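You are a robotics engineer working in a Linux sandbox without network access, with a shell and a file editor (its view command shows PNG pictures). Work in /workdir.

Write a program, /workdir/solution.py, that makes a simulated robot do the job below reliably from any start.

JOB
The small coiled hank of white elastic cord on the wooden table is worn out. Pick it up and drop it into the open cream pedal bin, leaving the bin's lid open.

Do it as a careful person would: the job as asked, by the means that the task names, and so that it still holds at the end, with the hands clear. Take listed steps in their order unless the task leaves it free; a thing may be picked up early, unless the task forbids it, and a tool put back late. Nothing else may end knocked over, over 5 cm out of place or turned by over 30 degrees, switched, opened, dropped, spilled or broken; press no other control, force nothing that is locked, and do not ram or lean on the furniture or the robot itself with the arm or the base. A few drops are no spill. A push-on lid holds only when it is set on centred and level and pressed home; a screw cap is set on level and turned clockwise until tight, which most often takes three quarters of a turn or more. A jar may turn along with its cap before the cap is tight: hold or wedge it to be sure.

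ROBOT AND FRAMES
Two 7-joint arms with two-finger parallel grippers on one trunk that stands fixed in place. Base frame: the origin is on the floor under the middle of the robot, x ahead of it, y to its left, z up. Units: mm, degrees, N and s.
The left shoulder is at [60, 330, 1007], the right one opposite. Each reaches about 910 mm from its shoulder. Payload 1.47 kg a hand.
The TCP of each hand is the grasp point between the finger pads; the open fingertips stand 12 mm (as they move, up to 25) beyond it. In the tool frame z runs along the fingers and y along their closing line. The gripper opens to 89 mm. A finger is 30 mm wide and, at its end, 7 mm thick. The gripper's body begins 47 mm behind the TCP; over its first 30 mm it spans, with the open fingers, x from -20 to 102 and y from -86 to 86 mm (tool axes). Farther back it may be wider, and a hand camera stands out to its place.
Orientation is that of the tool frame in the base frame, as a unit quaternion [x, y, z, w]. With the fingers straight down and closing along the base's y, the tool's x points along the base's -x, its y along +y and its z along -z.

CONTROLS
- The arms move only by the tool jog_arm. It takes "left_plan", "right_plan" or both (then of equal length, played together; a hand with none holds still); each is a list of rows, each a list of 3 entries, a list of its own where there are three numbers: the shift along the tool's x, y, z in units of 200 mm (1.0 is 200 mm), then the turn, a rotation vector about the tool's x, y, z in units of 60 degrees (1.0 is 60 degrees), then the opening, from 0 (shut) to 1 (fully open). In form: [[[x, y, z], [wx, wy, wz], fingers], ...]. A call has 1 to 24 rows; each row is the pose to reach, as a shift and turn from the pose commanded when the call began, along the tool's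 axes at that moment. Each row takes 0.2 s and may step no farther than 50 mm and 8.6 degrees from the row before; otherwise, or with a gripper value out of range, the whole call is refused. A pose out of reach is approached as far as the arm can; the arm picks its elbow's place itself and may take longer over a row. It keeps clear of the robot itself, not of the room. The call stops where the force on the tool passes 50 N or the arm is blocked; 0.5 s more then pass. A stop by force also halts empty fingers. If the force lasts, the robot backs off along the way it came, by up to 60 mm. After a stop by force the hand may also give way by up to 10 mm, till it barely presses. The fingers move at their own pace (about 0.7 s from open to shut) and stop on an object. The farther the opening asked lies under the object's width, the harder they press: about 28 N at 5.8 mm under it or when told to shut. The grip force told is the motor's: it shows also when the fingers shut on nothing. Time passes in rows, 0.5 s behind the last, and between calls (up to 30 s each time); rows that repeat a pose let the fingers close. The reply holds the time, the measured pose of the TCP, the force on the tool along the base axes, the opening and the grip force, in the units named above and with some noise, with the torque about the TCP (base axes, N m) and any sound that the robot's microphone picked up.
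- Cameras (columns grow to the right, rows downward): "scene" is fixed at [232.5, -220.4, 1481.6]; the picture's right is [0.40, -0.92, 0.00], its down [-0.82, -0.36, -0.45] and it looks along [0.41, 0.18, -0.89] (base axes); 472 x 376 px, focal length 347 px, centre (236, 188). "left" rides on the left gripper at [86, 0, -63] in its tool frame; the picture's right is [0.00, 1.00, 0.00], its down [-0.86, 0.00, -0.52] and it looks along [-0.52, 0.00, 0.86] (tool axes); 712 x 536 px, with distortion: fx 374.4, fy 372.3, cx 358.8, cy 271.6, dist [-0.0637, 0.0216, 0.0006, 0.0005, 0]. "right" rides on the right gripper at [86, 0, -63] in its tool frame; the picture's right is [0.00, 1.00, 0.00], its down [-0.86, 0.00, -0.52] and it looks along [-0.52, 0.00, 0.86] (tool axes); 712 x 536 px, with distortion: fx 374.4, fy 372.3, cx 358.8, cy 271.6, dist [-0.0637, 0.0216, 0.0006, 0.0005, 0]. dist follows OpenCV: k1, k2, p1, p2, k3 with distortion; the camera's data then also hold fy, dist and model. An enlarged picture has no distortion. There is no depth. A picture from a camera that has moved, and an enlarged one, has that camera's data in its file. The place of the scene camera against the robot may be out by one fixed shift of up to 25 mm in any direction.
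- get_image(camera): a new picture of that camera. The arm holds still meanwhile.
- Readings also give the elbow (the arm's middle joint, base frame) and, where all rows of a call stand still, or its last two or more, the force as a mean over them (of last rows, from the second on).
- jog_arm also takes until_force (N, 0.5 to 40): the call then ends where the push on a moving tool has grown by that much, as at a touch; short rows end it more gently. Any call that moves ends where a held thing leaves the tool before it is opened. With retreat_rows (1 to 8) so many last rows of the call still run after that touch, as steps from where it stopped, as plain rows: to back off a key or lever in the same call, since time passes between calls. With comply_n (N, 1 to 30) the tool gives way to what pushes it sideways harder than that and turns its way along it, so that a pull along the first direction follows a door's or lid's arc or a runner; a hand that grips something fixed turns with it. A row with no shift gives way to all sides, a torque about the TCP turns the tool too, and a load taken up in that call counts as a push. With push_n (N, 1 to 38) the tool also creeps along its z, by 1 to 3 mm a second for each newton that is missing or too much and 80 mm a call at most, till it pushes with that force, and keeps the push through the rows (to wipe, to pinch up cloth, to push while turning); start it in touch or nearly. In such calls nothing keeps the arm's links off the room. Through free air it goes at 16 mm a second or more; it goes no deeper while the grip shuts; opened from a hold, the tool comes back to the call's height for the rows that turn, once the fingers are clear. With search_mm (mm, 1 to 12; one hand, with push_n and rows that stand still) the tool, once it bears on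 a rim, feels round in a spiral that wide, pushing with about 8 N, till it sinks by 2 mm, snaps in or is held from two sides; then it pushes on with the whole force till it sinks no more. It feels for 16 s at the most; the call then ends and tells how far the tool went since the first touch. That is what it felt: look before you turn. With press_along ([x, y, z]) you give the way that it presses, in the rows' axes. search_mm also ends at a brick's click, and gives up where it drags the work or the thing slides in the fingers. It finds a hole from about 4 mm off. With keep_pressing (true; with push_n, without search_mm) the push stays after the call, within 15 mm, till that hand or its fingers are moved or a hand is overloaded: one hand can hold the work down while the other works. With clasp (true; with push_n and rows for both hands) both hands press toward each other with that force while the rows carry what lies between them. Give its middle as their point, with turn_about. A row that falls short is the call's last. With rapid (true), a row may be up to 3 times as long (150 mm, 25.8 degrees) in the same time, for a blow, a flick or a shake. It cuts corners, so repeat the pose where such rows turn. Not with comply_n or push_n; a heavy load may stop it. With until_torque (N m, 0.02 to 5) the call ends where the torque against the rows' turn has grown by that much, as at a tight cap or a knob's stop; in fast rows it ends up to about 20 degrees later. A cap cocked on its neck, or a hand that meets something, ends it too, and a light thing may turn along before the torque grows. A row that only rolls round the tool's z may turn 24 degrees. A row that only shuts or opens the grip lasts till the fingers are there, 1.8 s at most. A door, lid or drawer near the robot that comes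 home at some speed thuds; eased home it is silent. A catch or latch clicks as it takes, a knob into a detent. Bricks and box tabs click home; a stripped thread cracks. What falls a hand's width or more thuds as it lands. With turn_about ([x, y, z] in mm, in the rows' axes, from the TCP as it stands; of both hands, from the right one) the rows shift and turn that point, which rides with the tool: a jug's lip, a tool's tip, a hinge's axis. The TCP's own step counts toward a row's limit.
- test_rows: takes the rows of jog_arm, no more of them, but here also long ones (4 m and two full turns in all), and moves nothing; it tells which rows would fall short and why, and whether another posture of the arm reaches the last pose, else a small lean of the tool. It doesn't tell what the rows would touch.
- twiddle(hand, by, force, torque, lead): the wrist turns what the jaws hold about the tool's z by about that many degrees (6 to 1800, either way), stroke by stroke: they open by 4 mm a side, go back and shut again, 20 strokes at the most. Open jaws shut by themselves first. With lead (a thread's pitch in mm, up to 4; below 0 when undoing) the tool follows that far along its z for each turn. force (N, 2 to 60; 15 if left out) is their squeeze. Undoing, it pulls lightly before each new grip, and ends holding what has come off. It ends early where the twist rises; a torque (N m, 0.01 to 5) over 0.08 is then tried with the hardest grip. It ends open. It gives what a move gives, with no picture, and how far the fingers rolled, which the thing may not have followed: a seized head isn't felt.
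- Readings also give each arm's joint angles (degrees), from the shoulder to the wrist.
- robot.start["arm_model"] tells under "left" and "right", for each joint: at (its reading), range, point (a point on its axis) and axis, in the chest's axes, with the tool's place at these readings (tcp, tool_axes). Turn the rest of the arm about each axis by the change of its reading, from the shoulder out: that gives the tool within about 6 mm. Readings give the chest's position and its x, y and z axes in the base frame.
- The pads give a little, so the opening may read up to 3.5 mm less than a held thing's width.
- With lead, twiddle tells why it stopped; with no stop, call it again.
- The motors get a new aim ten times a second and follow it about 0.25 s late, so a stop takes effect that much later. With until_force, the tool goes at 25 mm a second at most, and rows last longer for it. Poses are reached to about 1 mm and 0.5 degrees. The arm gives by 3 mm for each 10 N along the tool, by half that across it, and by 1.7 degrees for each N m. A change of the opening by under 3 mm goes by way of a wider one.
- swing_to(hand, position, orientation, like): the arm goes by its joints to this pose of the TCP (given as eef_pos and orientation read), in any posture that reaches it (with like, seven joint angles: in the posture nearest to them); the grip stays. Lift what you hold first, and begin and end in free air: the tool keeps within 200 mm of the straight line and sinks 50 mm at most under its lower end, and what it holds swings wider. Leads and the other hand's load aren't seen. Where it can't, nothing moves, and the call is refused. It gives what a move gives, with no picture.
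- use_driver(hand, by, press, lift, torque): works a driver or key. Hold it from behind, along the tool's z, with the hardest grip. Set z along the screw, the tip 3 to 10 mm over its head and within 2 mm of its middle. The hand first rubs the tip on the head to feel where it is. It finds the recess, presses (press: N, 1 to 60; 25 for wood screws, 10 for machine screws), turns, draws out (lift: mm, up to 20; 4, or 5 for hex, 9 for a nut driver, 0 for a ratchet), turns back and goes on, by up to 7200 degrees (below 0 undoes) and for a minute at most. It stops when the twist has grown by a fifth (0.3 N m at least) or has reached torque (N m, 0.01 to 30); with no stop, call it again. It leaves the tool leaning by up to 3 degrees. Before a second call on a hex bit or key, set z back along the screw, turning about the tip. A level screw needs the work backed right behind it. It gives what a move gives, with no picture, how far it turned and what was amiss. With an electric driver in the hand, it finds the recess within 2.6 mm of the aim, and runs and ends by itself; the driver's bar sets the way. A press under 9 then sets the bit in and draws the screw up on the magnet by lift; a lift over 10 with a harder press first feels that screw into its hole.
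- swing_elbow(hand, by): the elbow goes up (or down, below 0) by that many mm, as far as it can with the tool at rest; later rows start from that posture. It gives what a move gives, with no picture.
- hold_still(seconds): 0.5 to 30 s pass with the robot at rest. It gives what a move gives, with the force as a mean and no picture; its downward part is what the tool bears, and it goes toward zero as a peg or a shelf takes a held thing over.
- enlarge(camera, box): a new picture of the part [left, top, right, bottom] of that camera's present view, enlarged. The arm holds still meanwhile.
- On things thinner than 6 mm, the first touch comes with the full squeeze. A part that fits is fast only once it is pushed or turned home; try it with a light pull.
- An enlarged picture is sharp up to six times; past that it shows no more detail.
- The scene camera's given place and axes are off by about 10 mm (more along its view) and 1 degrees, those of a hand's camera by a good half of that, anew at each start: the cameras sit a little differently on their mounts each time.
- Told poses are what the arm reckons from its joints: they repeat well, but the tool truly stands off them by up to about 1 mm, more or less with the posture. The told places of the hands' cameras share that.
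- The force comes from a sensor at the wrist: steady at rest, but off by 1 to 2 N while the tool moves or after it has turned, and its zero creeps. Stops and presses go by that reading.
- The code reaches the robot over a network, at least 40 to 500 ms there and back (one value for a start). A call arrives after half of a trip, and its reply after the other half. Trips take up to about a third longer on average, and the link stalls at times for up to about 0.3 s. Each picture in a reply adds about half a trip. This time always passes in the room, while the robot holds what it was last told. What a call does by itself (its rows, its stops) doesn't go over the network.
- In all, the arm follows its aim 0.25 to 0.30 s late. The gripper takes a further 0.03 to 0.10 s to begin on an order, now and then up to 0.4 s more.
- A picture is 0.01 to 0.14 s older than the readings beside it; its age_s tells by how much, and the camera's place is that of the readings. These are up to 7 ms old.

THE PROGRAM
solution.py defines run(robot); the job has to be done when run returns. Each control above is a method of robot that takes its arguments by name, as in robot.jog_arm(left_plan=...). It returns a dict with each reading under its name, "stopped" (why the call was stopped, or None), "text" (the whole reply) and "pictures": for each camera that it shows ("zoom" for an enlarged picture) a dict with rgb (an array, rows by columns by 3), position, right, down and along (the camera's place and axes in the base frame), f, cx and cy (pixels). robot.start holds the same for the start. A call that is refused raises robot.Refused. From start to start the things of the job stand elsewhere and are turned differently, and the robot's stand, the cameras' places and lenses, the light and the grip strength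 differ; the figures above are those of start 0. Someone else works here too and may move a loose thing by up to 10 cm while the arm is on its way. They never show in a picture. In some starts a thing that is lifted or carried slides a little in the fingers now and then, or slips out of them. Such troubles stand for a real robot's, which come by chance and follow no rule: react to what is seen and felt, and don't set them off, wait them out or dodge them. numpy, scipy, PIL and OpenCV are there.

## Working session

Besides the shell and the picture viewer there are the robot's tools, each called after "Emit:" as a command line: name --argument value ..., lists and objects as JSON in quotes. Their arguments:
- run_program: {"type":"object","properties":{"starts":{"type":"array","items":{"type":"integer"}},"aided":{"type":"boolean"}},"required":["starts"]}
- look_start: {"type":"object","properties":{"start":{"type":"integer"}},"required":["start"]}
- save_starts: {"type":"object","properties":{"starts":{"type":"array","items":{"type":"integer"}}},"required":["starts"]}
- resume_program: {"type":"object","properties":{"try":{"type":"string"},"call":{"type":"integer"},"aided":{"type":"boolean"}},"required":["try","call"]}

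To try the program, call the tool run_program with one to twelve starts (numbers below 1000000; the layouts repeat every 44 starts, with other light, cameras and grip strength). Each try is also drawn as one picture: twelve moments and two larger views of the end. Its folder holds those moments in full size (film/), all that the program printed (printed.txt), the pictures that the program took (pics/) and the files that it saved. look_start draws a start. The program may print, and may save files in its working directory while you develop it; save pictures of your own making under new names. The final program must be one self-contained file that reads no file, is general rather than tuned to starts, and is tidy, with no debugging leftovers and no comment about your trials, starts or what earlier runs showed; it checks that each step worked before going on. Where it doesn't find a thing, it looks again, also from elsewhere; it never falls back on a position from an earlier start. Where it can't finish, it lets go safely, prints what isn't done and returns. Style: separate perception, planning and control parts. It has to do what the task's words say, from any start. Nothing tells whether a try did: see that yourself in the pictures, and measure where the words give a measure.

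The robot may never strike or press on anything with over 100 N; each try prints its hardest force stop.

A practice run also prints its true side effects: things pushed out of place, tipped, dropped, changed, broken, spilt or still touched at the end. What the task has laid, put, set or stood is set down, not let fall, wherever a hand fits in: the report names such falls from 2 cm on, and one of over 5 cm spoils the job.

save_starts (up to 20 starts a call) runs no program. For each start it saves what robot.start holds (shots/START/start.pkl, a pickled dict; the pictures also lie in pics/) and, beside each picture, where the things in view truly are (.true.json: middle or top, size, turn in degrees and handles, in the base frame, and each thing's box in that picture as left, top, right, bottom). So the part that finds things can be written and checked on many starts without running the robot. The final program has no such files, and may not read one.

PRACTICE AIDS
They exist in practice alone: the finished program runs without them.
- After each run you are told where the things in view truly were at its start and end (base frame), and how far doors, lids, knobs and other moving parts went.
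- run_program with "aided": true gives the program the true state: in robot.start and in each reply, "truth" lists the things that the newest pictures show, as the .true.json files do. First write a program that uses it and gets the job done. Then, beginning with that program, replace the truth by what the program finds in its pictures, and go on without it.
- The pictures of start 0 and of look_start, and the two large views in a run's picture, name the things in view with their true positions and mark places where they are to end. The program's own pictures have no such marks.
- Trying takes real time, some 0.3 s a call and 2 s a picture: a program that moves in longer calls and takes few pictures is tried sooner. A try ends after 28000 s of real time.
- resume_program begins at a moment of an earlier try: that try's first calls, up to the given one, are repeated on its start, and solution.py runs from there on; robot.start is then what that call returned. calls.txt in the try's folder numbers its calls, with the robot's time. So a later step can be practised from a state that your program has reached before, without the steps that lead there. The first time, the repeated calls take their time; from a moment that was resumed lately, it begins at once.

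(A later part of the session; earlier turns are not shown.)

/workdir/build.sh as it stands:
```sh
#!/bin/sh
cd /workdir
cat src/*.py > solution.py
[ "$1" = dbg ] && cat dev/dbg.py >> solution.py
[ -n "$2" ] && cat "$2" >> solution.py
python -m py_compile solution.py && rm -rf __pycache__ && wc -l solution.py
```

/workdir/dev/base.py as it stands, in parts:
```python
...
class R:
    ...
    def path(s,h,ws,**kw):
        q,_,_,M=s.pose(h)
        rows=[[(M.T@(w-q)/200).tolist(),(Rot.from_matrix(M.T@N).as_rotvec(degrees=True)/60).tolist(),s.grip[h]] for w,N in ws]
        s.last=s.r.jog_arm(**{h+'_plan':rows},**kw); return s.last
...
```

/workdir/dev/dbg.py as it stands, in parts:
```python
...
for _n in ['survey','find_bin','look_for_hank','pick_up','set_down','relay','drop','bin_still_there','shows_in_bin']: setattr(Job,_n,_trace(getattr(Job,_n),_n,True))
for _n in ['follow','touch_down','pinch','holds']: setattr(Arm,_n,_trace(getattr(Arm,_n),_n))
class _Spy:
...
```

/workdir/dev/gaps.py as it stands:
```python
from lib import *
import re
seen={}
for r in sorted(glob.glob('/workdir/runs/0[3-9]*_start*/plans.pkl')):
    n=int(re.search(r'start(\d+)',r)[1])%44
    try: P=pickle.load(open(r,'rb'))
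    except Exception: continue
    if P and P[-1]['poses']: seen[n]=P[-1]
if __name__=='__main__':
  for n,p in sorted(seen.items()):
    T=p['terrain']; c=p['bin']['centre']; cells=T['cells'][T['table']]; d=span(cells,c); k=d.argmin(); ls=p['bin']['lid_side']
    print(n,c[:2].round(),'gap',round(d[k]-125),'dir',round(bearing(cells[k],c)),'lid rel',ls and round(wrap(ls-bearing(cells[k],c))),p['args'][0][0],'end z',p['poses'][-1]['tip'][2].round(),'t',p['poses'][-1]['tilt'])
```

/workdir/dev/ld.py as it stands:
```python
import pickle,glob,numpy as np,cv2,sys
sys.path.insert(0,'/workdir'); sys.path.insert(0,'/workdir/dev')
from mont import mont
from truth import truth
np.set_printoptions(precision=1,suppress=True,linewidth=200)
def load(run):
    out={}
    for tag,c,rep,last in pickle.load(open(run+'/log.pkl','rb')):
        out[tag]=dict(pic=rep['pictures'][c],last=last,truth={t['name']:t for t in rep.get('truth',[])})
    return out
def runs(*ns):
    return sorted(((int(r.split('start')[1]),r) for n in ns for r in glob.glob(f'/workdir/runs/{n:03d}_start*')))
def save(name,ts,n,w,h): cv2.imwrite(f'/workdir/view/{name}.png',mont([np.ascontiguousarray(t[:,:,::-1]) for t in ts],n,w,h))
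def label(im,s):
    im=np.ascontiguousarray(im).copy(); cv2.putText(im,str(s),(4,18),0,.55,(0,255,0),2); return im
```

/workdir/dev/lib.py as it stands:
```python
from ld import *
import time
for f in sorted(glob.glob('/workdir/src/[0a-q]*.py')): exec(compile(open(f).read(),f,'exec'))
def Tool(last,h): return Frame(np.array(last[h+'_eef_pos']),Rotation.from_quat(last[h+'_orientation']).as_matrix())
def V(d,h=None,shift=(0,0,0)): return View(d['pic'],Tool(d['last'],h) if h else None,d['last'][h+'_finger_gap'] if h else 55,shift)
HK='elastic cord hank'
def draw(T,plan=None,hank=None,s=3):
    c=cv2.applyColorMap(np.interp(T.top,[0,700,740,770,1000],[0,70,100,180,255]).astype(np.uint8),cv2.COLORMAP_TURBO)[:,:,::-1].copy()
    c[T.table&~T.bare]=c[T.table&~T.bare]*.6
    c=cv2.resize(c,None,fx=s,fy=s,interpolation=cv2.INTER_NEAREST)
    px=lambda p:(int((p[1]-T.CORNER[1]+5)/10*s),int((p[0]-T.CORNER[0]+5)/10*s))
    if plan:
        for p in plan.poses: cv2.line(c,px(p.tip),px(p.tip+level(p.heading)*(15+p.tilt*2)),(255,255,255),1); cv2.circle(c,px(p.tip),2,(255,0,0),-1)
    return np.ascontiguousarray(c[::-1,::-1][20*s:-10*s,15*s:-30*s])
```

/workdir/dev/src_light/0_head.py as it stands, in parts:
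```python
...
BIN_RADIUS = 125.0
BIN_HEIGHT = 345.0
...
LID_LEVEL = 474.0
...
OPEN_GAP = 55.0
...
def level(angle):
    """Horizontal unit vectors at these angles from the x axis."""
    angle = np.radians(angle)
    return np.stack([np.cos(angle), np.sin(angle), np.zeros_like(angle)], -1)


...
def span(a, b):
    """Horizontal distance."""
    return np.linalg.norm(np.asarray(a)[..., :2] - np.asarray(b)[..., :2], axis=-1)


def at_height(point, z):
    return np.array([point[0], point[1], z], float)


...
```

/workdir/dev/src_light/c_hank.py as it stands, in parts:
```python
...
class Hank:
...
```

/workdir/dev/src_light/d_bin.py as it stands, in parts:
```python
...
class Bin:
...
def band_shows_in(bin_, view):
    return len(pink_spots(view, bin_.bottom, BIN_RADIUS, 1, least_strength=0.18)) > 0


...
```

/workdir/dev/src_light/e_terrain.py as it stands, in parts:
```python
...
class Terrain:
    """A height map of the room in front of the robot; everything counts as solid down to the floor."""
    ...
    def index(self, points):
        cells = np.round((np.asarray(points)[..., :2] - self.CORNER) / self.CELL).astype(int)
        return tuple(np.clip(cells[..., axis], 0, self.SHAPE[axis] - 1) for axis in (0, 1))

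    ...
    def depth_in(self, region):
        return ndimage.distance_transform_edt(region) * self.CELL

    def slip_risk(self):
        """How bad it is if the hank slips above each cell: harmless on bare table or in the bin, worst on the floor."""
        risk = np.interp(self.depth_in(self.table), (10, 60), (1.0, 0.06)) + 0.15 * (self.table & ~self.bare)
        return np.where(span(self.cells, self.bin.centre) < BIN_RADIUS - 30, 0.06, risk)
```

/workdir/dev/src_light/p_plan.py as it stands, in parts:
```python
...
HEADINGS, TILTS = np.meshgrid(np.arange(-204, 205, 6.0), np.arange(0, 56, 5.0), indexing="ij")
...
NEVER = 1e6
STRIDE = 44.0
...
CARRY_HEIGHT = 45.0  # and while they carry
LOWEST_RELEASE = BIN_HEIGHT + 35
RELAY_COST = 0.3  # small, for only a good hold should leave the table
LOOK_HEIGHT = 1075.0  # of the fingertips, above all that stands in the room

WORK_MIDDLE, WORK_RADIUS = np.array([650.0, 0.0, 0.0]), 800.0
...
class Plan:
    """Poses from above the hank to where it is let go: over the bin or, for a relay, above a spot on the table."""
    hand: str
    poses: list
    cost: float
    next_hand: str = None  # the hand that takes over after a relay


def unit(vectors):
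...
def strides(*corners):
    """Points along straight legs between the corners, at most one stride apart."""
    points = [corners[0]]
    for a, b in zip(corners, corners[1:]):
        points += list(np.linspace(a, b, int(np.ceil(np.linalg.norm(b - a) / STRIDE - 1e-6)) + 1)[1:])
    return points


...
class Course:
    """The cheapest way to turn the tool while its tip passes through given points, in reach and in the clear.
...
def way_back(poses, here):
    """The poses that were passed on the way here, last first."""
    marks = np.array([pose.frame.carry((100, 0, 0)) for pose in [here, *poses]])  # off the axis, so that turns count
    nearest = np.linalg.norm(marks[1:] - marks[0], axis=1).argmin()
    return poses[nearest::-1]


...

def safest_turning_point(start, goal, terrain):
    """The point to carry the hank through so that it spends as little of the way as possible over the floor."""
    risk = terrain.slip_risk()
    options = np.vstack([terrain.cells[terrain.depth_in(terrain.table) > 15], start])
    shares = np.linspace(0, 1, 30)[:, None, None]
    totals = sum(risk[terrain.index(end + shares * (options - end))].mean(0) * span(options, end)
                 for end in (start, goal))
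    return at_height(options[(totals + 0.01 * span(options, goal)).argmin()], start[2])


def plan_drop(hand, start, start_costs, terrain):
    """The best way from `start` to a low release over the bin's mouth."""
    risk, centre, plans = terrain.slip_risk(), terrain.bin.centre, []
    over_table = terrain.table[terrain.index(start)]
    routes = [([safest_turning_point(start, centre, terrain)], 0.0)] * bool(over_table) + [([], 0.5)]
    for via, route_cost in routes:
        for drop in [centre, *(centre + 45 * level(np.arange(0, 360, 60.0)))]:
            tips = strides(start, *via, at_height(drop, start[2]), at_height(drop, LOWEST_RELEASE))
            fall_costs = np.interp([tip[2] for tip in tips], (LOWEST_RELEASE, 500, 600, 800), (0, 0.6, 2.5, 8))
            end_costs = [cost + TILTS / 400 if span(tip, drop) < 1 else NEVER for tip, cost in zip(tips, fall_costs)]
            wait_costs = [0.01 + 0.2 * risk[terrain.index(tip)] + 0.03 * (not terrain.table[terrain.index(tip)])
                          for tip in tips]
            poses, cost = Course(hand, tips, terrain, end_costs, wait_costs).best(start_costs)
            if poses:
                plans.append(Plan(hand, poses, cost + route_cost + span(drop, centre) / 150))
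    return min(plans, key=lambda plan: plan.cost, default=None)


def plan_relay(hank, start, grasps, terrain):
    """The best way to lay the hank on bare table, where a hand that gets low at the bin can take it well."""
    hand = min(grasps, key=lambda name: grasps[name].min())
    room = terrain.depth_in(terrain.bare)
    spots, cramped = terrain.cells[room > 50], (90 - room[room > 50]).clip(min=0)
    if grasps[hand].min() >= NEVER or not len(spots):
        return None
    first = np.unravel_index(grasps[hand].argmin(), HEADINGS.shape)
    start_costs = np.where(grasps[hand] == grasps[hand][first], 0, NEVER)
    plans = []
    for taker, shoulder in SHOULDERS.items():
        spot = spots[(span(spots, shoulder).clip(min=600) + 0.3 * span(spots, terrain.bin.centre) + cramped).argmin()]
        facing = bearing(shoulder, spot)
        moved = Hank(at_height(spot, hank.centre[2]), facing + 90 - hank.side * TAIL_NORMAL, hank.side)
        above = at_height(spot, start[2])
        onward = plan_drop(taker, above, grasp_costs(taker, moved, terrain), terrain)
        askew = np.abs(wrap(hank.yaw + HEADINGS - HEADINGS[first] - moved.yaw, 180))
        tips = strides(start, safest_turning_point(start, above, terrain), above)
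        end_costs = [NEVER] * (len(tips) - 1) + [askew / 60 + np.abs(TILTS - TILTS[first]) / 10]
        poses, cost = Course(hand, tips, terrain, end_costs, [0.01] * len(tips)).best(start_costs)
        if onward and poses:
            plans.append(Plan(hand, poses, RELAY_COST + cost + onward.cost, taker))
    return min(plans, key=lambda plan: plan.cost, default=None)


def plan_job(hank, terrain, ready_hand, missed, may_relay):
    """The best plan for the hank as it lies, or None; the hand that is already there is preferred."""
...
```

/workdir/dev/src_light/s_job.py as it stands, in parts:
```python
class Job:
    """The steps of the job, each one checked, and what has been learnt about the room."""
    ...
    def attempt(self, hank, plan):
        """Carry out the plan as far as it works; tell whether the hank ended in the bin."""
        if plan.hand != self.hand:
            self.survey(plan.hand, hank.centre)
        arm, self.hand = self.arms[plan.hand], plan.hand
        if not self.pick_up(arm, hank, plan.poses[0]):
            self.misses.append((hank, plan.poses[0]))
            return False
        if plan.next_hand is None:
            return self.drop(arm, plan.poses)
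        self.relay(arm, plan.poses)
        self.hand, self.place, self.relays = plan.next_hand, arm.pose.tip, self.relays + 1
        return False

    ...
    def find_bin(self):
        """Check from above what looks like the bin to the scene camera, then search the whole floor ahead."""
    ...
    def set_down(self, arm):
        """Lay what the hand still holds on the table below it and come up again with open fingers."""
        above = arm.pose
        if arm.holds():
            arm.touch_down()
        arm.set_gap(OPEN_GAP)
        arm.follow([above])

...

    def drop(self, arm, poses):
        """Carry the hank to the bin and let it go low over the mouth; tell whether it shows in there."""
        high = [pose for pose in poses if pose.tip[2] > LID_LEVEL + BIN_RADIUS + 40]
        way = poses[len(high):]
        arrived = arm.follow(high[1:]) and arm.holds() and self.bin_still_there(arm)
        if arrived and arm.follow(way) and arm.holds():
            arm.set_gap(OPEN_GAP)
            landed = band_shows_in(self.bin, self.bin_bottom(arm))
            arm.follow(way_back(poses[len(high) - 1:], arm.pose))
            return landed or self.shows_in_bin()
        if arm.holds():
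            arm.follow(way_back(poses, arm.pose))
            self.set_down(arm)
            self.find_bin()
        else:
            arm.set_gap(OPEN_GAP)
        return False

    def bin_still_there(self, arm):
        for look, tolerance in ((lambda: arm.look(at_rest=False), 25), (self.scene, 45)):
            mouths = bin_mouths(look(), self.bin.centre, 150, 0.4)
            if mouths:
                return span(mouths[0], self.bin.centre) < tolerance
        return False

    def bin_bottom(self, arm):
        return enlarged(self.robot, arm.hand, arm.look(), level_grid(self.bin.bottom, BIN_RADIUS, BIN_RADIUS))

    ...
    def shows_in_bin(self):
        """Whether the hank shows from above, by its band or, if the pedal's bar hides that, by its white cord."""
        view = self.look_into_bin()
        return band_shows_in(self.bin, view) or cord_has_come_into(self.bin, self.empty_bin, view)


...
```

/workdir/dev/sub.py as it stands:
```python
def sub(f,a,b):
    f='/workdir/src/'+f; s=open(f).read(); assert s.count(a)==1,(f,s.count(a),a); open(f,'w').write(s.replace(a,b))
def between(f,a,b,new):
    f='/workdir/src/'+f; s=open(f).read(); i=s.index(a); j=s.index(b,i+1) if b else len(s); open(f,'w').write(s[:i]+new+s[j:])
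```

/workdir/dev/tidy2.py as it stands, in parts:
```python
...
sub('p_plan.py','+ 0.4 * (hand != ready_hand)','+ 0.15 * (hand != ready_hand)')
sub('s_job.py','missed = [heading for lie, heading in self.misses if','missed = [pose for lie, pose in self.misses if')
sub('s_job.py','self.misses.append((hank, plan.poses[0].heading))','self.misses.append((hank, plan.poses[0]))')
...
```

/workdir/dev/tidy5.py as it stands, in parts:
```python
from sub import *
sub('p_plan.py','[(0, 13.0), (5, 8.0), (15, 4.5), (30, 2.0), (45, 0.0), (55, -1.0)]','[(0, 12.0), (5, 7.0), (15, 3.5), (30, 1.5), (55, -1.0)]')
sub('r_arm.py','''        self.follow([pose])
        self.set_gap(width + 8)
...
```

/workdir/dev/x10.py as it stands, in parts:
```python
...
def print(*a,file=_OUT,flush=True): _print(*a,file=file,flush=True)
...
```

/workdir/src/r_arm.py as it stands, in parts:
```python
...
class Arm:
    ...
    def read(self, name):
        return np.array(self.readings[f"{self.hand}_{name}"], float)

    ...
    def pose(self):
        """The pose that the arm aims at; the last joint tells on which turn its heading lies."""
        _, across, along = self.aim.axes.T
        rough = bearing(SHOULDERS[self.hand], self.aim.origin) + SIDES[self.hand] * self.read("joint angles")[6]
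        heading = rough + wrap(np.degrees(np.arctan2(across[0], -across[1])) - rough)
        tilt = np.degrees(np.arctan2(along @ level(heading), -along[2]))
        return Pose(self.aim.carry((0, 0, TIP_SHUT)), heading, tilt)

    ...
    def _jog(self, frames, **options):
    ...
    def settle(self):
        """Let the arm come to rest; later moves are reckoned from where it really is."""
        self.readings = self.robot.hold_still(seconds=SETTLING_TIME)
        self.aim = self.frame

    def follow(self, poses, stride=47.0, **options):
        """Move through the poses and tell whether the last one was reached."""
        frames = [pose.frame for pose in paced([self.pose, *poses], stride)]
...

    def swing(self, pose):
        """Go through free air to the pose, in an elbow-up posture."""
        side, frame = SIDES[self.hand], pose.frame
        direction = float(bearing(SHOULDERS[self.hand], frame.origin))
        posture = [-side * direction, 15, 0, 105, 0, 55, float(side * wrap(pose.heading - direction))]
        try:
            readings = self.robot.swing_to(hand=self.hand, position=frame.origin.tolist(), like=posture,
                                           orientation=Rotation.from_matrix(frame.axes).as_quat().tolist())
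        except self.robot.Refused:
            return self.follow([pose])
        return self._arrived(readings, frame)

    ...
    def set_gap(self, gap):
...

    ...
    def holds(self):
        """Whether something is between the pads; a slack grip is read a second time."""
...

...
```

Emit:
run_program --starts '[21,101,103]' --aided true

```text
start 21: the program ran to its end; ended at 595 s after 392 calls; force stops 0; side effects: none; picture: runs/054_start21/film.png
truly, at the start (base frame, mm): elastic cord hank middle [737.0, 348.0, 753.0], turned -48.0 degrees; pedal bin middle [433.0, -171.0, 172.0], turned -109.0 degrees
truly, at the end (base frame, mm): elastic cord hank middle [859.0, -41.0, 754.0], turned 147.0 degrees; pedal bin middle [433.0, -171.0, 172.0], turned -109.0 degrees
truly, parts that move: die press lever turns from 0 (shut) to 36 (open) degrees: -0 at the start, -0 to -0 on the way, -0 at the end; pedal bin lid turns from 0 (shut) to 94 (open) degrees: 94 at the start, 94 to 94 on the way, 94 at the end

start 101: the program ran to its end; ended at 228 s after 135 calls; force stops 0; side effects: none; picture: runs/054_start101/film.png
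truly, at the start (base frame, mm): elastic cord hank middle [759.0, 61.0, 753.0], turned 98.0 degrees; pedal bin middle [729.0, -303.0, 172.0], turned 151.0 degrees
truly, at the end (base frame, mm): elastic cord hank middle [892.0, -57.0, 765.0], turned -133.0 degrees; pedal bin middle [729.0, -303.0, 172.0], turned 151.0 degrees; cotton square middle [926.0, -170.0, 763.0], its own corners [[924.0, -25.0, 764.0], [786.0, -160.0, 763.0], [923.0, -302.0, 763.0], [1061.0, -166.0, 763.0]], 100% lying open; wool pressing mat middle [932.0, -171.0, 756.0], turned -135.0 degrees

start 103: the program ran to its end; ended at 420 s after 229 calls; force stops 0; side effects: none; picture: runs/054_start103/film.png
truly, at the start (base frame, mm): elastic cord hank middle [452.0, 266.0, 753.0], turned 1.0 degrees; pedal bin middle [531.0, -401.0, 172.0], turned 128.0 degrees; cotton square middle [675.0, 34.0, 763.0], its own corners [[571.0, 135.0, 764.0], [569.0, -58.0, 763.0], [766.0, -61.0, 763.0], [768.0, 133.0, 763.0]], 100% lying open; wool pressing mat middle [680.0, 38.0, 756.0], turned -90.0 degrees; stiff felt square middle [715.0, 225.0, 751.0], turned -96.0 degrees; stiff felt square middle [783.0, 225.0, 751.0], turned -87.0 degrees; stiff felt square middle [851.0, 225.0, 751.0], turned -78.0 degrees
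truly, at the end (base frame, mm): elastic cord hank middle [668.0, 49.0, 765.0], turned 62.0 degrees; pedal bin middle [531.0, -401.0, 172.0], turned 128.0 degrees; cotton square middle [678.0, 33.0, 764.0], its own corners [[578.0, 134.0, 764.0], [573.0, -56.0, 763.0], [769.0, -60.0, 763.0], [767.0, 132.0, 763.0]], 100% lying open; wool pressing mat middle [680.0, 38.0, 756.0], turned -90.0 degrees; stiff felt square middle [715.0, 225.0, 751.0], turned -96.0 degrees; stiff felt square middle [783.0, 225.0, 751.0], turned -87.0 degrees; stiff felt square middle [851.0, 225.0, 751.0], turned -78.0 degrees; iron heat dial middle [990.0, 85.0, 838.0], turned to 0.0 degrees (shut 0.0, open 270.0); iron middle [990.0, 100.0, 835.0], turned -90.0 degrees; silicone iron rest middle [990.0, 100.0, 754.0], turned -90.0 degrees
truly, parts that move: iron heat dial turns from 0 (shut) to 270 (open) degrees: 0 at the start, 0 to 0 on the way, 0 at the end; die press lever turns from 0 (shut) to 36 (open) degrees: -0 at the start, -0 to -0 on the way, -0 at the end
```

```bash
cd /workdir; for r in runs/054_*; do echo == $r; cat $r/res.txt; done
```

```text
== runs/054_start101
home [690.   10.  744.7] 126.3014581273465 706.6116330771805
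C0 tail top 112 carry 90 LOST turn 3.7 20.9[-31,149,229] j6 -78.3 stopped in row 15 (left hand): the held thing left the tool;
   moved 208
1 no pick
   moved 0
2 no pick
   moved 0
3 no pick
   moved 1
4 no pick
   moved 0
5 no pick
   moved 1
6 no pick
   moved 0
7 no pick
   moved 0
8 no pick
   moved 0
9 no pick
== runs/054_start103
home [670.   50.  749.2] 140.0 671.1929677819934
0 no pick
   moved 51
C1 tail top 112 carry 90 LOST turn 3.7 22.8[10,-149,32] j6 -89.2 stopped in row 15 (left hand): the held thing left the tool;
   moved 31
C2 loop top 112 carry 90 LOST turn 4.9 23.6[-62,-200,33] j6 -93.0 stopped in row 15 (left hand): the arm was blocked; the comm
   moved 90
C3 loop top 112 carry 90 LOST turn 4.1 25.3[-11,-0,23] j6 -93.2 stopped in row 15 (left hand): the arm was blocked; the comm
   moved 10
C4 loop top 112 carry 90 LOST turn 4.0 25.6[-4,1,24] j6 -93.4 stopped in row 15 (left hand): the arm was blocked; the comm
   moved 8
C5 loop top 112 carry 90 LOST turn 4.9 26.0[-4,-1,24] j6 -93.5 stopped in row 15 (left hand): the arm was blocked (hand on 
halt the left hand can't get clear
== runs/054_start21
home [690.  100.  747.2] 190.0 670.6713054842886
0 no pick
   moved 50
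C1 loop top 112 carry 90 LOST way 0.0  stopped in row 2 (left hand): the held thing left the tool; 
   moved 49
2 no pick
   moved 4
3 no pick
   moved 29
C4 tail top 112 carry 90 OK 27.2 25.1[-4,1,24] j6 -93.7 30.8[-3,-11,6] 6.5[-2,1,6] 6.1[-1,2,5] 6.1[-0,2,4] 6.1[6,1,1] 6.1[10,2,-1] 6.1[9,2,-0] 5.7[11,2,-2] 
   moved 69
C5 loop top 112 carry 70 LOST turn 2.5 25.8[-28,40,99] j6 -34.0 stopped in row 10 (left hand): the held thing left the tool;
   moved 43
C6 tail top 112 carry 70 LOST way 0.0  stopped in row 8 (left hand): the held thing left the tool; 
   moved 88
C7 loop top 112 carry 70 LOST turn 3.3 22.0[-74,-150,231] j6 -81.2 stopped in row 14 (left hand): the held thing left the tool;
halt the hank was found neither on the table nor in the bin
```

```bash
cd /workdir
grep -h "blocked" runs/054_start103/trace.txt | cut -c1-330 | tail -3; cd dev; python - <<'E'
from lib import *
S=pickle.load(open('/workdir/runs/054_start21/shots.pkl','rb'))
sel=S[:4]+S[7:9]
save('a',[label(s[2],f'{s[0][:8]} {s[4]}') for s in sel],3,400,300)
E
```

```text
#148 t269.5 jog_arm left n15 [647.8, 60.4, 943.4] ask 22.6 gap 25.3 gf 7.1 F [0.2, 0.5, 1.0] el [ 282.  153. 1095.] stopped in row 15 (left hand): the arm was blocked; the commanded pose ['the left wrist leant on something, up to 19 N', 'stops so far: 2']
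#184 t339.1 jog_arm left n15 [646.9, 60.0, 930.9] ask 22.8 gap 25.6 gf 8.2 F [0.6, -1.2, 0.9] el [ 304.  191. 1106.] stopped in row 15 (left hand): the arm was blocked; the commanded pose ['the left wrist leant on something, up to 24 N', 'stops so far: 3']
#225 t414.1 jog_arm left n15 [648.0, 60.3, 963.4] ask 23.4 gap 26.0 gf 8.5 F [1.0, 0.1, 0.9] el [ 275.  144. 1096.] stopped in row 15 (left hand): the arm was blocked (hand on something  ['the left wrist leant on something, up to 74 N', 'hardest press of base, trunk or arm so far: 44 N', 'stops so far: 4']
```

View /workdir/view/a.png

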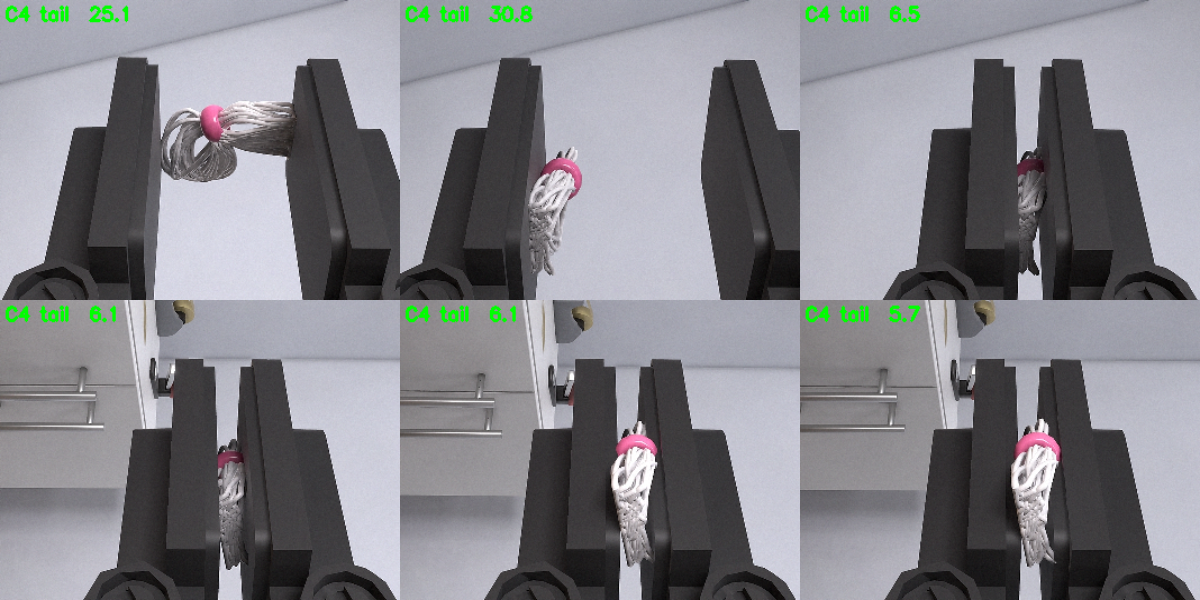

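```bash
cd /workdir
grep -l "dropped" runs/*/*.txt 2>/dev/null | head; cat > dev/x11.py <<'E'

# ---- experiment: release at a set height, by start
_H=[790,760,730,700]
def _drop(self,arm,poses):
    k=int(abs(self.robot.start['left_eef_pos'][0])*10+abs(self.robot.start['right_eef_pos'][1])*10)%len(_H); z=_H[k]
    over=[p for p in poses if span(p.tip,poses[-1].tip)<1]; i=poses.index(over[0]) if False else len(poses)-len(over)
    way=poses[1:i]+[p for p in over if p.tip[2]>z]; way=way+[replace(way[-1],tip=at_height(poses[-1].tip,z))]
    if arm.follow(way) and arm.holds():
        arm.settle(); print('RELEASE',arm.hand,arm.pose.tip,round(arm.pose.tilt)); arm.set_gap(OPEN_GAP); arm.settle(); return True
    print('LOST',arm.pose.tip); arm.set_gap(OPEN_GAP); return False
Job.drop=_drop
E
./build.sh dbg dev/x11.py
```

```text
1223 solution.py
```

Emit:
run_program --starts '[2,6,8,11,20,23,67,100,102,104,4,9]'

```text
start 2: the program ran to its end; ended at 106 s after 70 calls; force stops 0; side effects: elastic hank was dropped, not set down; picture: runs/055_start2/film.png
truly, at the start (base frame, mm): elastic cord hank middle [627.0, -39.0, 753.0], turned -151.0 degrees; pedal bin middle [407.0, -91.0, 172.0], turned 49.0 degrees
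truly, at the end (base frame, mm): elastic cord hank middle [485.0, -167.0, 38.0], turned 168.0 degrees; pedal bin middle [407.0, -91.0, 172.0], turned 49.0 degrees
truly, parts that move: pedal bin lid turns from 0 (shut) to 94 (open) degrees: 94 at the start, 94 to 94 on the way, 94 at the end
RELEASE right [418.1 -87.8 789.9] 0
Done: the hank lies in the bin.

start 6: the program ran to its end; ended at 239 s after 122 calls; force stops 0; side effects: none; picture: runs/055_start6/film.png
truly, at the start (base frame, mm): elastic cord hank middle [718.0, 149.0, 753.0], turned -60.0 degrees; pedal bin middle [619.0, -290.0, 172.0], turned -144.0 degrees; sponge middle [840.0, -515.0, 816.0]; cotton square middle [926.0, -100.0, 763.0], its own corners [[924.0, 46.0, 764.0], [786.0, -90.0, 763.0], [923.0, -231.0, 763.0], [1061.0, -96.0, 763.0]], 100% lying open; wool pressing mat middle [932.0, -100.0, 756.0], turned -135.0 degrees
truly, at the end (base frame, mm): elastic cord hank middle [723.0, -257.0, 36.0], turned -56.0 degrees; pedal bin middle [619.0, -290.0, 172.0], turned -144.0 degrees
truly, parts that move: pedal bin lid turns from 0 (shut) to 94 (open) degrees: 94 at the start, 94 to 94 on the way, 94 at the end; left craft cupboard door turns from 0 (shut) to 108 (open) degrees: 0 at the start, 0 to 0 on the way, 0 at the end
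RELEASE right [ 621.5 -283.5  790.6] 0
Done: the hank lies in the bin.

start 8: the program ran to its end; ended at 195 s after 104 calls; force stops 0; side effects: elastic hank was dropped, not set down; picture: runs/055_start8/film.png
truly, at the start (base frame, mm): elastic cord hank middle [735.0, 210.0, 753.0], turned -162.0 degrees; pedal bin middle [682.0, -163.0, 172.0], turned -65.0 degrees
truly, at the end (base frame, mm): elastic cord hank middle [698.0, -183.0, 27.0], turned 137.0 degrees; pedal bin middle [682.0, -163.0, 172.0], turned -65.0 degrees
truly, parts that move: pedal bin lid turns from 0 (shut) to 94 (open) degrees: 94 at the start, 94 to 94 on the way, 94 at the end
RELEASE right [ 686.7 -164.   790.7] 10
Done: the hank lies in the bin.

start 11: the program ran to its end; ended at 170 s after 111 calls; force stops 0; side effects: elastic hank was dropped, not set down; picture: runs/055_start11/film.png
truly, at the start (base frame, mm): elastic cord hank middle [600.0, 325.0, 753.0], turned 13.0 degrees; pedal bin middle [514.0, -362.0, 172.0], turned 134.0 degrees
truly, at the end (base frame, mm): elastic cord hank middle [594.0, -305.0, 27.0], turned 10.0 degrees; pedal bin middle [514.0, -362.0, 172.0], turned 134.0 degrees
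truly, parts that move: pedal bin lid turns from 0 (shut) to 94 (open) degrees: 94 at the start, 94 to 94 on the way, 94 at the end
RELEASE right [ 516.3 -363.4  729.3] 40
Done: the hank lies in the bin.

start 20: the program ran to its end; ended at 124 s after 78 calls; force stops 0; side effects: none; picture: runs/055_start20/film.png
truly, at the start (base frame, mm): elastic cord hank middle [735.0, 221.0, 753.0], turned -144.0 degrees; pedal bin middle [501.0, -143.0, 172.0], turned 117.0 degrees; sponge middle [875.0, -479.0, 816.0]
truly, at the end (base frame, mm): elastic cord hank middle [540.0, -232.0, 26.0], turned -166.0 degrees; pedal bin middle [501.0, -143.0, 172.0], turned 117.0 degrees
truly, parts that move: pedal bin lid turns from 0 (shut) to 94 (open) degrees: 94 at the start, 94 to 94 on the way, 94 at the end
RELEASE left [ 497.5 -147.8  700.1] 10
Done: the hank lies in the bin.

start 23: the program ran to its end; ended at 209 s after 112 calls; force stops 0; side effects: elastic hank was dropped, not set down; picture: runs/055_start23/film.png
truly, at the start (base frame, mm): elastic cord hank middle [536.0, 265.0, 753.0], turned -23.0 degrees; pedal bin middle [630.0, -326.0, 172.0], turned -176.0 degrees; cotton square middle [725.0, -16.0, 763.0], its own corners [[621.0, 85.0, 764.0], [619.0, -108.0, 763.0], [816.0, -111.0, 763.0], [818.0, 83.0, 763.0]], 100% lying open; wool pressing mat middle [730.0, -12.0, 756.0], turned -90.0 degrees; die press lever middle [806.0, 280.0, 881.0], turned to -0.0 degrees (shut 0.0, open 36.0); stiff felt square middle [765.0, 175.0, 751.0], turned -96.0 degrees; sponge middle [958.0, -370.0, 816.0]
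truly, at the end (base frame, mm): elastic cord hank middle [548.0, -295.0, 27.0], turned 27.0 degrees; pedal bin middle [630.0, -326.0, 172.0], turned -176.0 degrees
truly, parts that move: die press lever turns from 0 (shut) to 36 (open) degrees: -0 at the start, -0 to -0 on the way, -0 at the end; pedal bin lid turns from 0 (shut) to 94 (open) degrees: 94 at the start, 94 to 94 on the way, 94 at the end; left craft cupboard door turns from 0 (shut) to 108 (open) degrees: 0 at the start, 0 to 0 on the way, 0 at the end
RELEASE right [ 628.8 -332.6  700.9] 0
Done: the hank lies in the bin.

start 67: the program ran to its end; ended at 179 s after 122 calls; force stops 0; side effects: none; picture: runs/055_start67/film.png
truly, at the start (base frame, mm): elastic cord hank middle [536.0, 265.0, 753.0], turned -23.0 degrees; pedal bin middle [630.0, -326.0, 172.0], turned -176.0 degrees; die press lever middle [806.0, 280.0, 881.0], turned to -0.0 degrees (shut 0.0, open 36.0); cotton square middle [725.0, -16.0, 763.0], its own corners [[621.0, 85.0, 764.0], [619.0, -108.0, 763.0], [816.0, -111.0, 763.0], [818.0, 83.0, 763.0]], 100% lying open; stiff felt square middle [765.0, 175.0, 751.0], turned -96.0 degrees; wool pressing mat middle [730.0, -12.0, 756.0], turned -90.0 degrees
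truly, at the end (base frame, mm): elastic cord hank middle [524.0, -323.0, 26.0], turned 118.0 degrees; pedal bin middle [630.0, -326.0, 172.0], turned -176.0 degrees
truly, parts that move: die press lever turns from 0 (shut) to 36 (open) degrees: -0 at the start, -0 to -0 on the way, -0 at the end; pedal bin lid turns from 0 (shut) to 94 (open) degrees: 94 at the start, 94 to 94 on the way, 94 at the end; left craft cupboard door turns from 0 (shut) to 108 (open) degrees: 0 at the start, 0 to 0 on the way, 0 at the end
RELEASE right [ 618.4 -324.8  729.6] 0
Done: the hank lies in the bin.

start 100: the program ran to its end; ended at 116 s after 85 calls; force stops 0; side effects: elastic hank was dropped, not set down; picture: runs/055_start100/film.png
truly, at the start (base frame, mm): elastic cord hank middle [821.0, 285.0, 753.0], turned -13.0 degrees; pedal bin middle [416.0, -187.0, 172.0], turned -79.0 degrees
truly, at the end (base frame, mm): elastic cord hank middle [469.0, -105.0, 26.0], turned -87.0 degrees; pedal bin middle [416.0, -187.0, 172.0], turned -80.0 degrees
truly, parts that move: pedal bin lid turns from 0 (shut) to 94 (open) degrees: 94 at the start, 94 to 94 on the way, 94 at the end
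LOST [ 416.3 -171.9  730.1]
Done: the hank lies in the bin.

start 102: the program ran to its end; ended at 219 s after 132 calls; force stops 0; side effects: none; picture: runs/055_start102/film.png
truly, at the start (base frame, mm): elastic cord hank middle [728.0, 27.0, 753.0], turned 136.0 degrees; pedal bin middle [581.0, -199.0, 172.0], turned -85.0 degrees
truly, at the end (base frame, mm): elastic cord hank middle [650.0, -273.0, 26.0], turned 23.0 degrees; pedal bin middle [581.0, -199.0, 172.0], turned -85.0 degrees
truly, parts that move: pedal bin lid turns from 0 (shut) to 94 (open) degrees: 94 at the start, 94 to 94 on the way, 94 at the end
RELEASE right [ 570.8 -199.1  759.3] 0
Done: the hank lies in the bin.

start 104: the program ran to its end; ended at 223 s after 143 calls; force stops 0; side effects: none; picture: runs/055_start104/film.png
truly, at the start (base frame, mm): elastic cord hank middle [909.0, 168.0, 753.0], turned -164.0 degrees; pedal bin middle [606.0, -255.0, 172.0], turned -69.0 degrees
truly, at the end (base frame, mm): elastic cord hank middle [695.0, -197.0, 27.0], turned -110.0 degrees; pedal bin middle [606.0, -255.0, 172.0], turned -69.0 degrees
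truly, parts that move: pedal bin lid turns from 0 (shut) to 94 (open) degrees: 94 at the start, 94 to 94 on the way, 94 at the end
RELEASE right [ 595.3 -247.9  731.2] 0
Done: the hank lies in the bin.

start 4: the program ran to its end; ended at 110 s after 70 calls; force stops 0; side effects: elastic hank was dropped, not set down; picture: runs/055_start4/film.png
truly, at the start (base frame, mm): elastic cord hank middle [760.0, 83.0, 753.0], turned -160.0 degrees; pedal bin middle [508.0, -185.0, 172.0], turned -131.0 degrees; sponge middle [911.0, -515.0, 816.0]
truly, at the end (base frame, mm): elastic cord hank middle [557.0, -269.0, 26.0], turned -140.0 degrees; pedal bin middle [508.0, -185.0, 172.0], turned -131.0 degrees
truly, parts that move: pedal bin lid turns from 0 (shut) to 94 (open) degrees: 94 at the start, 94 to 94 on the way, 94 at the end
RELEASE left [ 506.6 -184.7  789.5] 25
Done: the hank lies in the bin.

start 9: the program ran to its end; ended at 183 s after 110 calls; force stops 0; side effects: none; picture: runs/055_start9/film.png
truly, at the start (base frame, mm): elastic cord hank middle [748.0, 154.0, 753.0], turned 166.0 degrees; pedal bin middle [569.0, -218.0, 172.0], turned 22.0 degrees; sponge middle [875.0, -479.0, 816.0]
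truly, at the end (base frame, mm): elastic cord hank middle [666.0, -242.0, 26.0], turned -112.0 degrees; pedal bin middle [569.0, -218.0, 172.0], turned 22.0 degrees
truly, parts that move: pedal bin lid turns from 0 (shut) to 94 (open) degrees: 94 at the start, 94 to 94 on the way, 94 at the end; left craft cupboard door turns from 0 (shut) to 108 (open) degrees: 0 at the start, 0 to 0 on the way, 0 at the end
RELEASE right [ 570.  -216.7  731.3] 0
Done: the hank lies in the bin.
```

```bash
cd /workdir
python - <<'E'
import sys; sys.path.insert(0,'dev')
from sub import *
sub('p_plan.py','LOWEST_RELEASE = BIN_HEIGHT + 35\n','''LOWEST_RELEASE = BIN_HEIGHT + 35
ABOVE_LID = LID_LEVEL + BIN_RADIUS + 40
RUN_UP = 60.0  # from the last halt to the table's edge
''')
sub('p_plan.py','''    next_hand: str = None  # the hand that takes over after a relay
''','''    next_hand: str = None  # the hand that takes over after a relay
    crossing: tuple = None  # which of the poses is the last halt over the table, and which the first over the bin
''')
sub('p_plan.py','terrain.cells[terrain.depth_in(terrain.table) > 15], start])','terrain.cells[terrain.depth_in(terrain.table) >= RUN_UP], start])')
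between('p_plan.py','def plan_drop(','def plan_relay(','''def routes_to_bin(start, terrain):
    """Ways to the bin: last halt, end of the level run, arrival above the mouth, and a cost. Low arrivals are best."""
    centre = terrain.bin.centre
    halts = [(safest_turning_point(start, centre, terrain), 0.0)] * bool(terrain.table[terrain.index(start)])
    for halt, halt_cost in halts + [(start, 0.5)]:
        for drop in [centre, *(centre + 45 * level(np.arange(0, 360, 60.0)))]:
            above = at_height(drop, start[2])
            knee = halt + (above - halt) * min(2 * STRIDE / span(above, halt), 0.5)
            for share in (0.0, 0.5, 1.0):
                arrival = at_height(drop, ABOVE_LID + share * (start[2] - ABOVE_LID))
                yield halt, knee, arrival, halt_cost + span(drop, centre) / 150 + 0.4 * share


def plan_drop(hand, start, start_costs, terrain):
    """The best way from `start` to a low release over the bin's mouth."""
    risk, best = terrain.slip_risk(), None
    for halt, knee, arrival, route_cost in sorted(routes_to_bin(start, terrain), key=lambda route: route[-1]):
        if best and best.cost < route_cost + start_costs.min():
            break
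        tips = strides(start, halt, knee, arrival, at_height(arrival, LOWEST_RELEASE))
        fall_costs = np.interp([tip[2] for tip in tips], (LOWEST_RELEASE, 500, 600, 800), (0, 0.6, 2.5, 8))
        end_costs = [cost + TILTS / 400 if span(tip, arrival) < 1 else NEVER for tip, cost in zip(tips, fall_costs)]
        wait_costs = [0.01 + 0.2 * risk[terrain.index(tip)] + 0.03 * (not terrain.table[terrain.index(tip)])
                      for tip in tips]
        poses, cost = Course(hand, tips, terrain, end_costs, wait_costs).best(start_costs)
        if poses and not (best and best.cost < cost + route_cost):
            at_halt, at_bin = (np.flatnonzero([span(pose.tip, end) < 1 for pose in poses]) for end in (halt, arrival))
            best = Plan(hand, poses, cost + route_cost, crossing=(at_halt[-1], at_bin[0]))
    return best


''')
sub('r_arm.py','''    def swing(self, pose):''','''    def dash(self, poses):
        """Move briskly through poses that lie a stride apart, the first of them being the present one."""
        return self._jog([pose.frame for pose in [*poses[3:-1:3], poses[-1], poses[-1]]], rapid=True)

    def swing(self, pose):''')
sub('s_job.py','return self.drop(arm, plan.poses)','return self.drop(arm, plan)')
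between('s_job.py','    def drop(','    def bin_still_there','''    def drop(self, arm, plan):
        """Carry the hank to the bin and let it go low over the mouth; tell whether it shows in there.

        The floor is out of reach, so it is crossed briskly: should the hank slip there, it flies on into the bin.
        """
        poses, (halt, arrival) = plan.poses, plan.crossing
        legs = (lambda: arm.follow(poses[1:halt + 1]), lambda: arm.dash(poses[halt:arrival + 1]),
                lambda: self.bin_still_there(arm) and arm.follow(poses[arrival + 1:]))
        if all(leg() and arm.holds() for leg in legs):
            arm.set_gap(OPEN_GAP)
            landed = band_shows_in(self.bin, self.bin_bottom(arm))
            arm.follow(way_back(poses[arrival:], arm.pose))
            return landed or self.shows_in_bin()
        if arm.holds():
            arm.follow(way_back(poses, arm.pose))
            self.set_down(arm)
            self.find_bin()
        else:
            arm.set_gap(OPEN_GAP)
        return False

''')
s=open('dev/dbg.py').read().replace("['follow','touch_down'","['follow','dash','touch_down'"); open('dev/dbg.py','w').write(s)
E
cat > dev/t30.py <<'E'
from gaps import *
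def terr(p):
    T=Terrain.__new__(Terrain); T.__dict__.update(p['terrain']); T.bin=Bin(**p['bin']); T._sphere_floors={}; T.tight_spot=None; return T
if __name__=='__main__':
  for n,p in sorted(seen.items()):
    T=terr(p); H=Hank(**p['hank']); t=time.time(); q=plan_job(H,T,p['args'][0],[],False); t=time.time()-t
    if not q: print(n,None); continue
    a,b=q.crossing; P=q.poses
    print(n,q.hand[0],f'c{q.cost:.2f} {t:.1f}s walk {span(P[0].tip,P[a].tip):.0f} dash {span(P[a].tip,P[b].tip):.0f} n{b-a} arr z{P[b].tip[2]:.0f} off {span(P[b].tip,T.bin.centre):.0f} turn {P[b].heading-P[a].heading:.0f}/{P[b].tilt-P[a].tilt:.0f} end {P[-1].tip[2]:.0f}')
E
cd dev; python t30.py
```

```text
0 l c0.50 0.4s walk 78 dash 355 n10 arr z639 off 0 turn 0/0 end 423
1 r c0.06 1.4s walk 56 dash 467 n12 arr z639 off 0 turn 0/0 end 380
2 r c0.16 0.2s walk 109 dash 256 n8 arr z639 off 0 turn 6/-10 end 380
3 l c0.23 0.2s walk 16 dash 326 n9 arr z639 off 0 turn 0/0 end 423
4 l c0.24 0.2s walk 29 dash 345 n9 arr z639 off 0 turn -24/15 end 380
5 r c0.03 0.1s walk 13 dash 380 n10 arr z639 off 0 turn 0/0 end 380
6 r c0.17 1.1s walk 40 dash 280 n8 arr z639 off 0 turn 0/-10 end 380
7 l c0.41 0.2s walk 41 dash 453 n12 arr z639 off 0 turn 0/-15 end 380
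8 r c0.11 0.8s walk 123 dash 153 n6 arr z639 off 0 turn -36/5 end 380
9 r c0.12 0.9s walk 142 dash 344 n9 arr z639 off 0 turn 0/-25 end 380
10 l c0.08 0.2s walk 0 dash 287 n8 arr z639 off 0 turn 0/-5 end 380
11 r c0.19 1.2s walk 12 dash 373 n10 arr z639 off 0 turn -60/40 end 380
12 l c0.45 0.2s walk 78 dash 540 n13 arr z715 off 0 turn 0/-10 end 380
13 r c0.54 1.1s walk 84 dash 217 n6 arr z714 off 0 turn -36/30 end 380
14 r c0.14 0.6s walk 133 dash 355 n9 arr z639 off 0 turn 0/-30 end 380
15 r c0.67 1.5s walk 109 dash 563 n13 arr z715 off 0 turn -18/0 end 380
16 r c0.08 0.9s walk 143 dash 264 n8 arr z639 off 0 turn 0/-15 end 380
17 r c0.66 0.6s walk 79 dash 450 n11 arr z639 off 0 turn -66/0 end 380
18 l c0.74 0.1s walk 147 dash 304 n9 arr z639 off 0 turn 54/-10 end 380
19 l c0.93 0.1s walk 91 dash 349 n9 arr z717 off 0 turn 0/0 end 380
20 l c0.26 0.2s walk 55 dash 403 n10 arr z639 off 0 turn -12/-5 end 380
21 l c0.13 0.2s walk 268 dash 229 n7 arr z639 off 0 turn 0/0 end 380
22 r c0.15 0.5s walk 155 dash 397 n10 arr z639 off 0 turn 30/-10 end 380
23 r c0.06 1.1s walk 98 dash 222 n7 arr z639 off 0 turn 0/0 end 380
24 r c0.19 0.9s walk 76 dash 406 n11 arr z639 off 0 turn 0/-10 end 380
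25 r c0.03 0.1s walk 33 dash 214 n7 arr z639 off 0 turn 6/0 end 380
26 r c0.00 1.3s walk 69 dash 354 n10 arr z639 off 0 turn 0/0 end 380
27 r c0.06 0.2s walk 73 dash 195 n7 arr z639 off 0 turn -6/-5 end 380
28 l c0.52 0.1s walk 104 dash 316 n9 arr z639 off 0 turn -54/-10 end 380
29 r c0.91 0.1s walk 36 dash 403 n10 arr z639 off 0 turn 0/-20 end 380
```

```bash
cd /workdir; python - <<'E'
import sys; sys.path.insert(0,'dev')
from sub import *
between('p_plan.py','def safest_turning_point(','def routes_to_bin(','''def safest_turning_point(start, goal, terrain, last_leg_cost):
    """The point well on the table to carry the hank through so that a slip on the way does the least harm."""
    risk = terrain.slip_risk()
    options = np.vstack([terrain.cells[terrain.depth_in(terrain.table) >= RUN_UP], start])
    shares = np.linspace(0, 1, 30)[:, None, None]
    totals = sum(risk[terrain.index(end + shares * (options - end))].mean(0) * span(options, end)
                 for end in (start, goal))
    return at_height(options[(totals + last_leg_cost * span(options, goal)).argmin()], start[2])


''')
sub('p_plan.py','safest_turning_point(start, centre, terrain)','safest_turning_point(start, centre, terrain, 0.6)')
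sub('p_plan.py','safest_turning_point(start, above, terrain)','safest_turning_point(start, above, terrain, 0.01)')
E
cd dev; python t30.py | awk '{printf "%s:%s w%s d%s %s | ", $1,$2,$6,$8,$11}'; cd ..; ./build.sh dbg
```

```text
0:l w81 d334 z639 | 1:r w137 d384 z639 | 2:r w0 d215 z639 | 3:l w57 d266 z639 | 4:l w56 d317 z639 | 5:r w13 d380 z639 | 6:r w97 d266 z639 | 7:l w51 d437 z639 | 8:r w121 d140 z639 | 9:r w141 d294 z639 | 10:l w0 d287 z639 | 11:r w20 d354 z639 | 12:l w296 d323 z639 | 13:r w180 d149 z639 | 14:r w104 d277 z639 | 15:r w336 d332 z639 | 16:r w148 d243 z639 | 17:r w50 d437 z639 | 18:l w165 d274 z639 | 19:l w102 d259 z639 | 20:l w108 d297 z639 | 21:l w290 d208 z639 | 22:r w135 d319 z639 | 23:r w125 d216 z639 | 24:r w106 d343 z639 | 25:r w19 d194 z639 | 26:r w87 d334 z639 | 27:r w92 d186 z639 | 28:l w149 d262 z639 | 29:r w66 d367 z639 | 1235 solution.py
```

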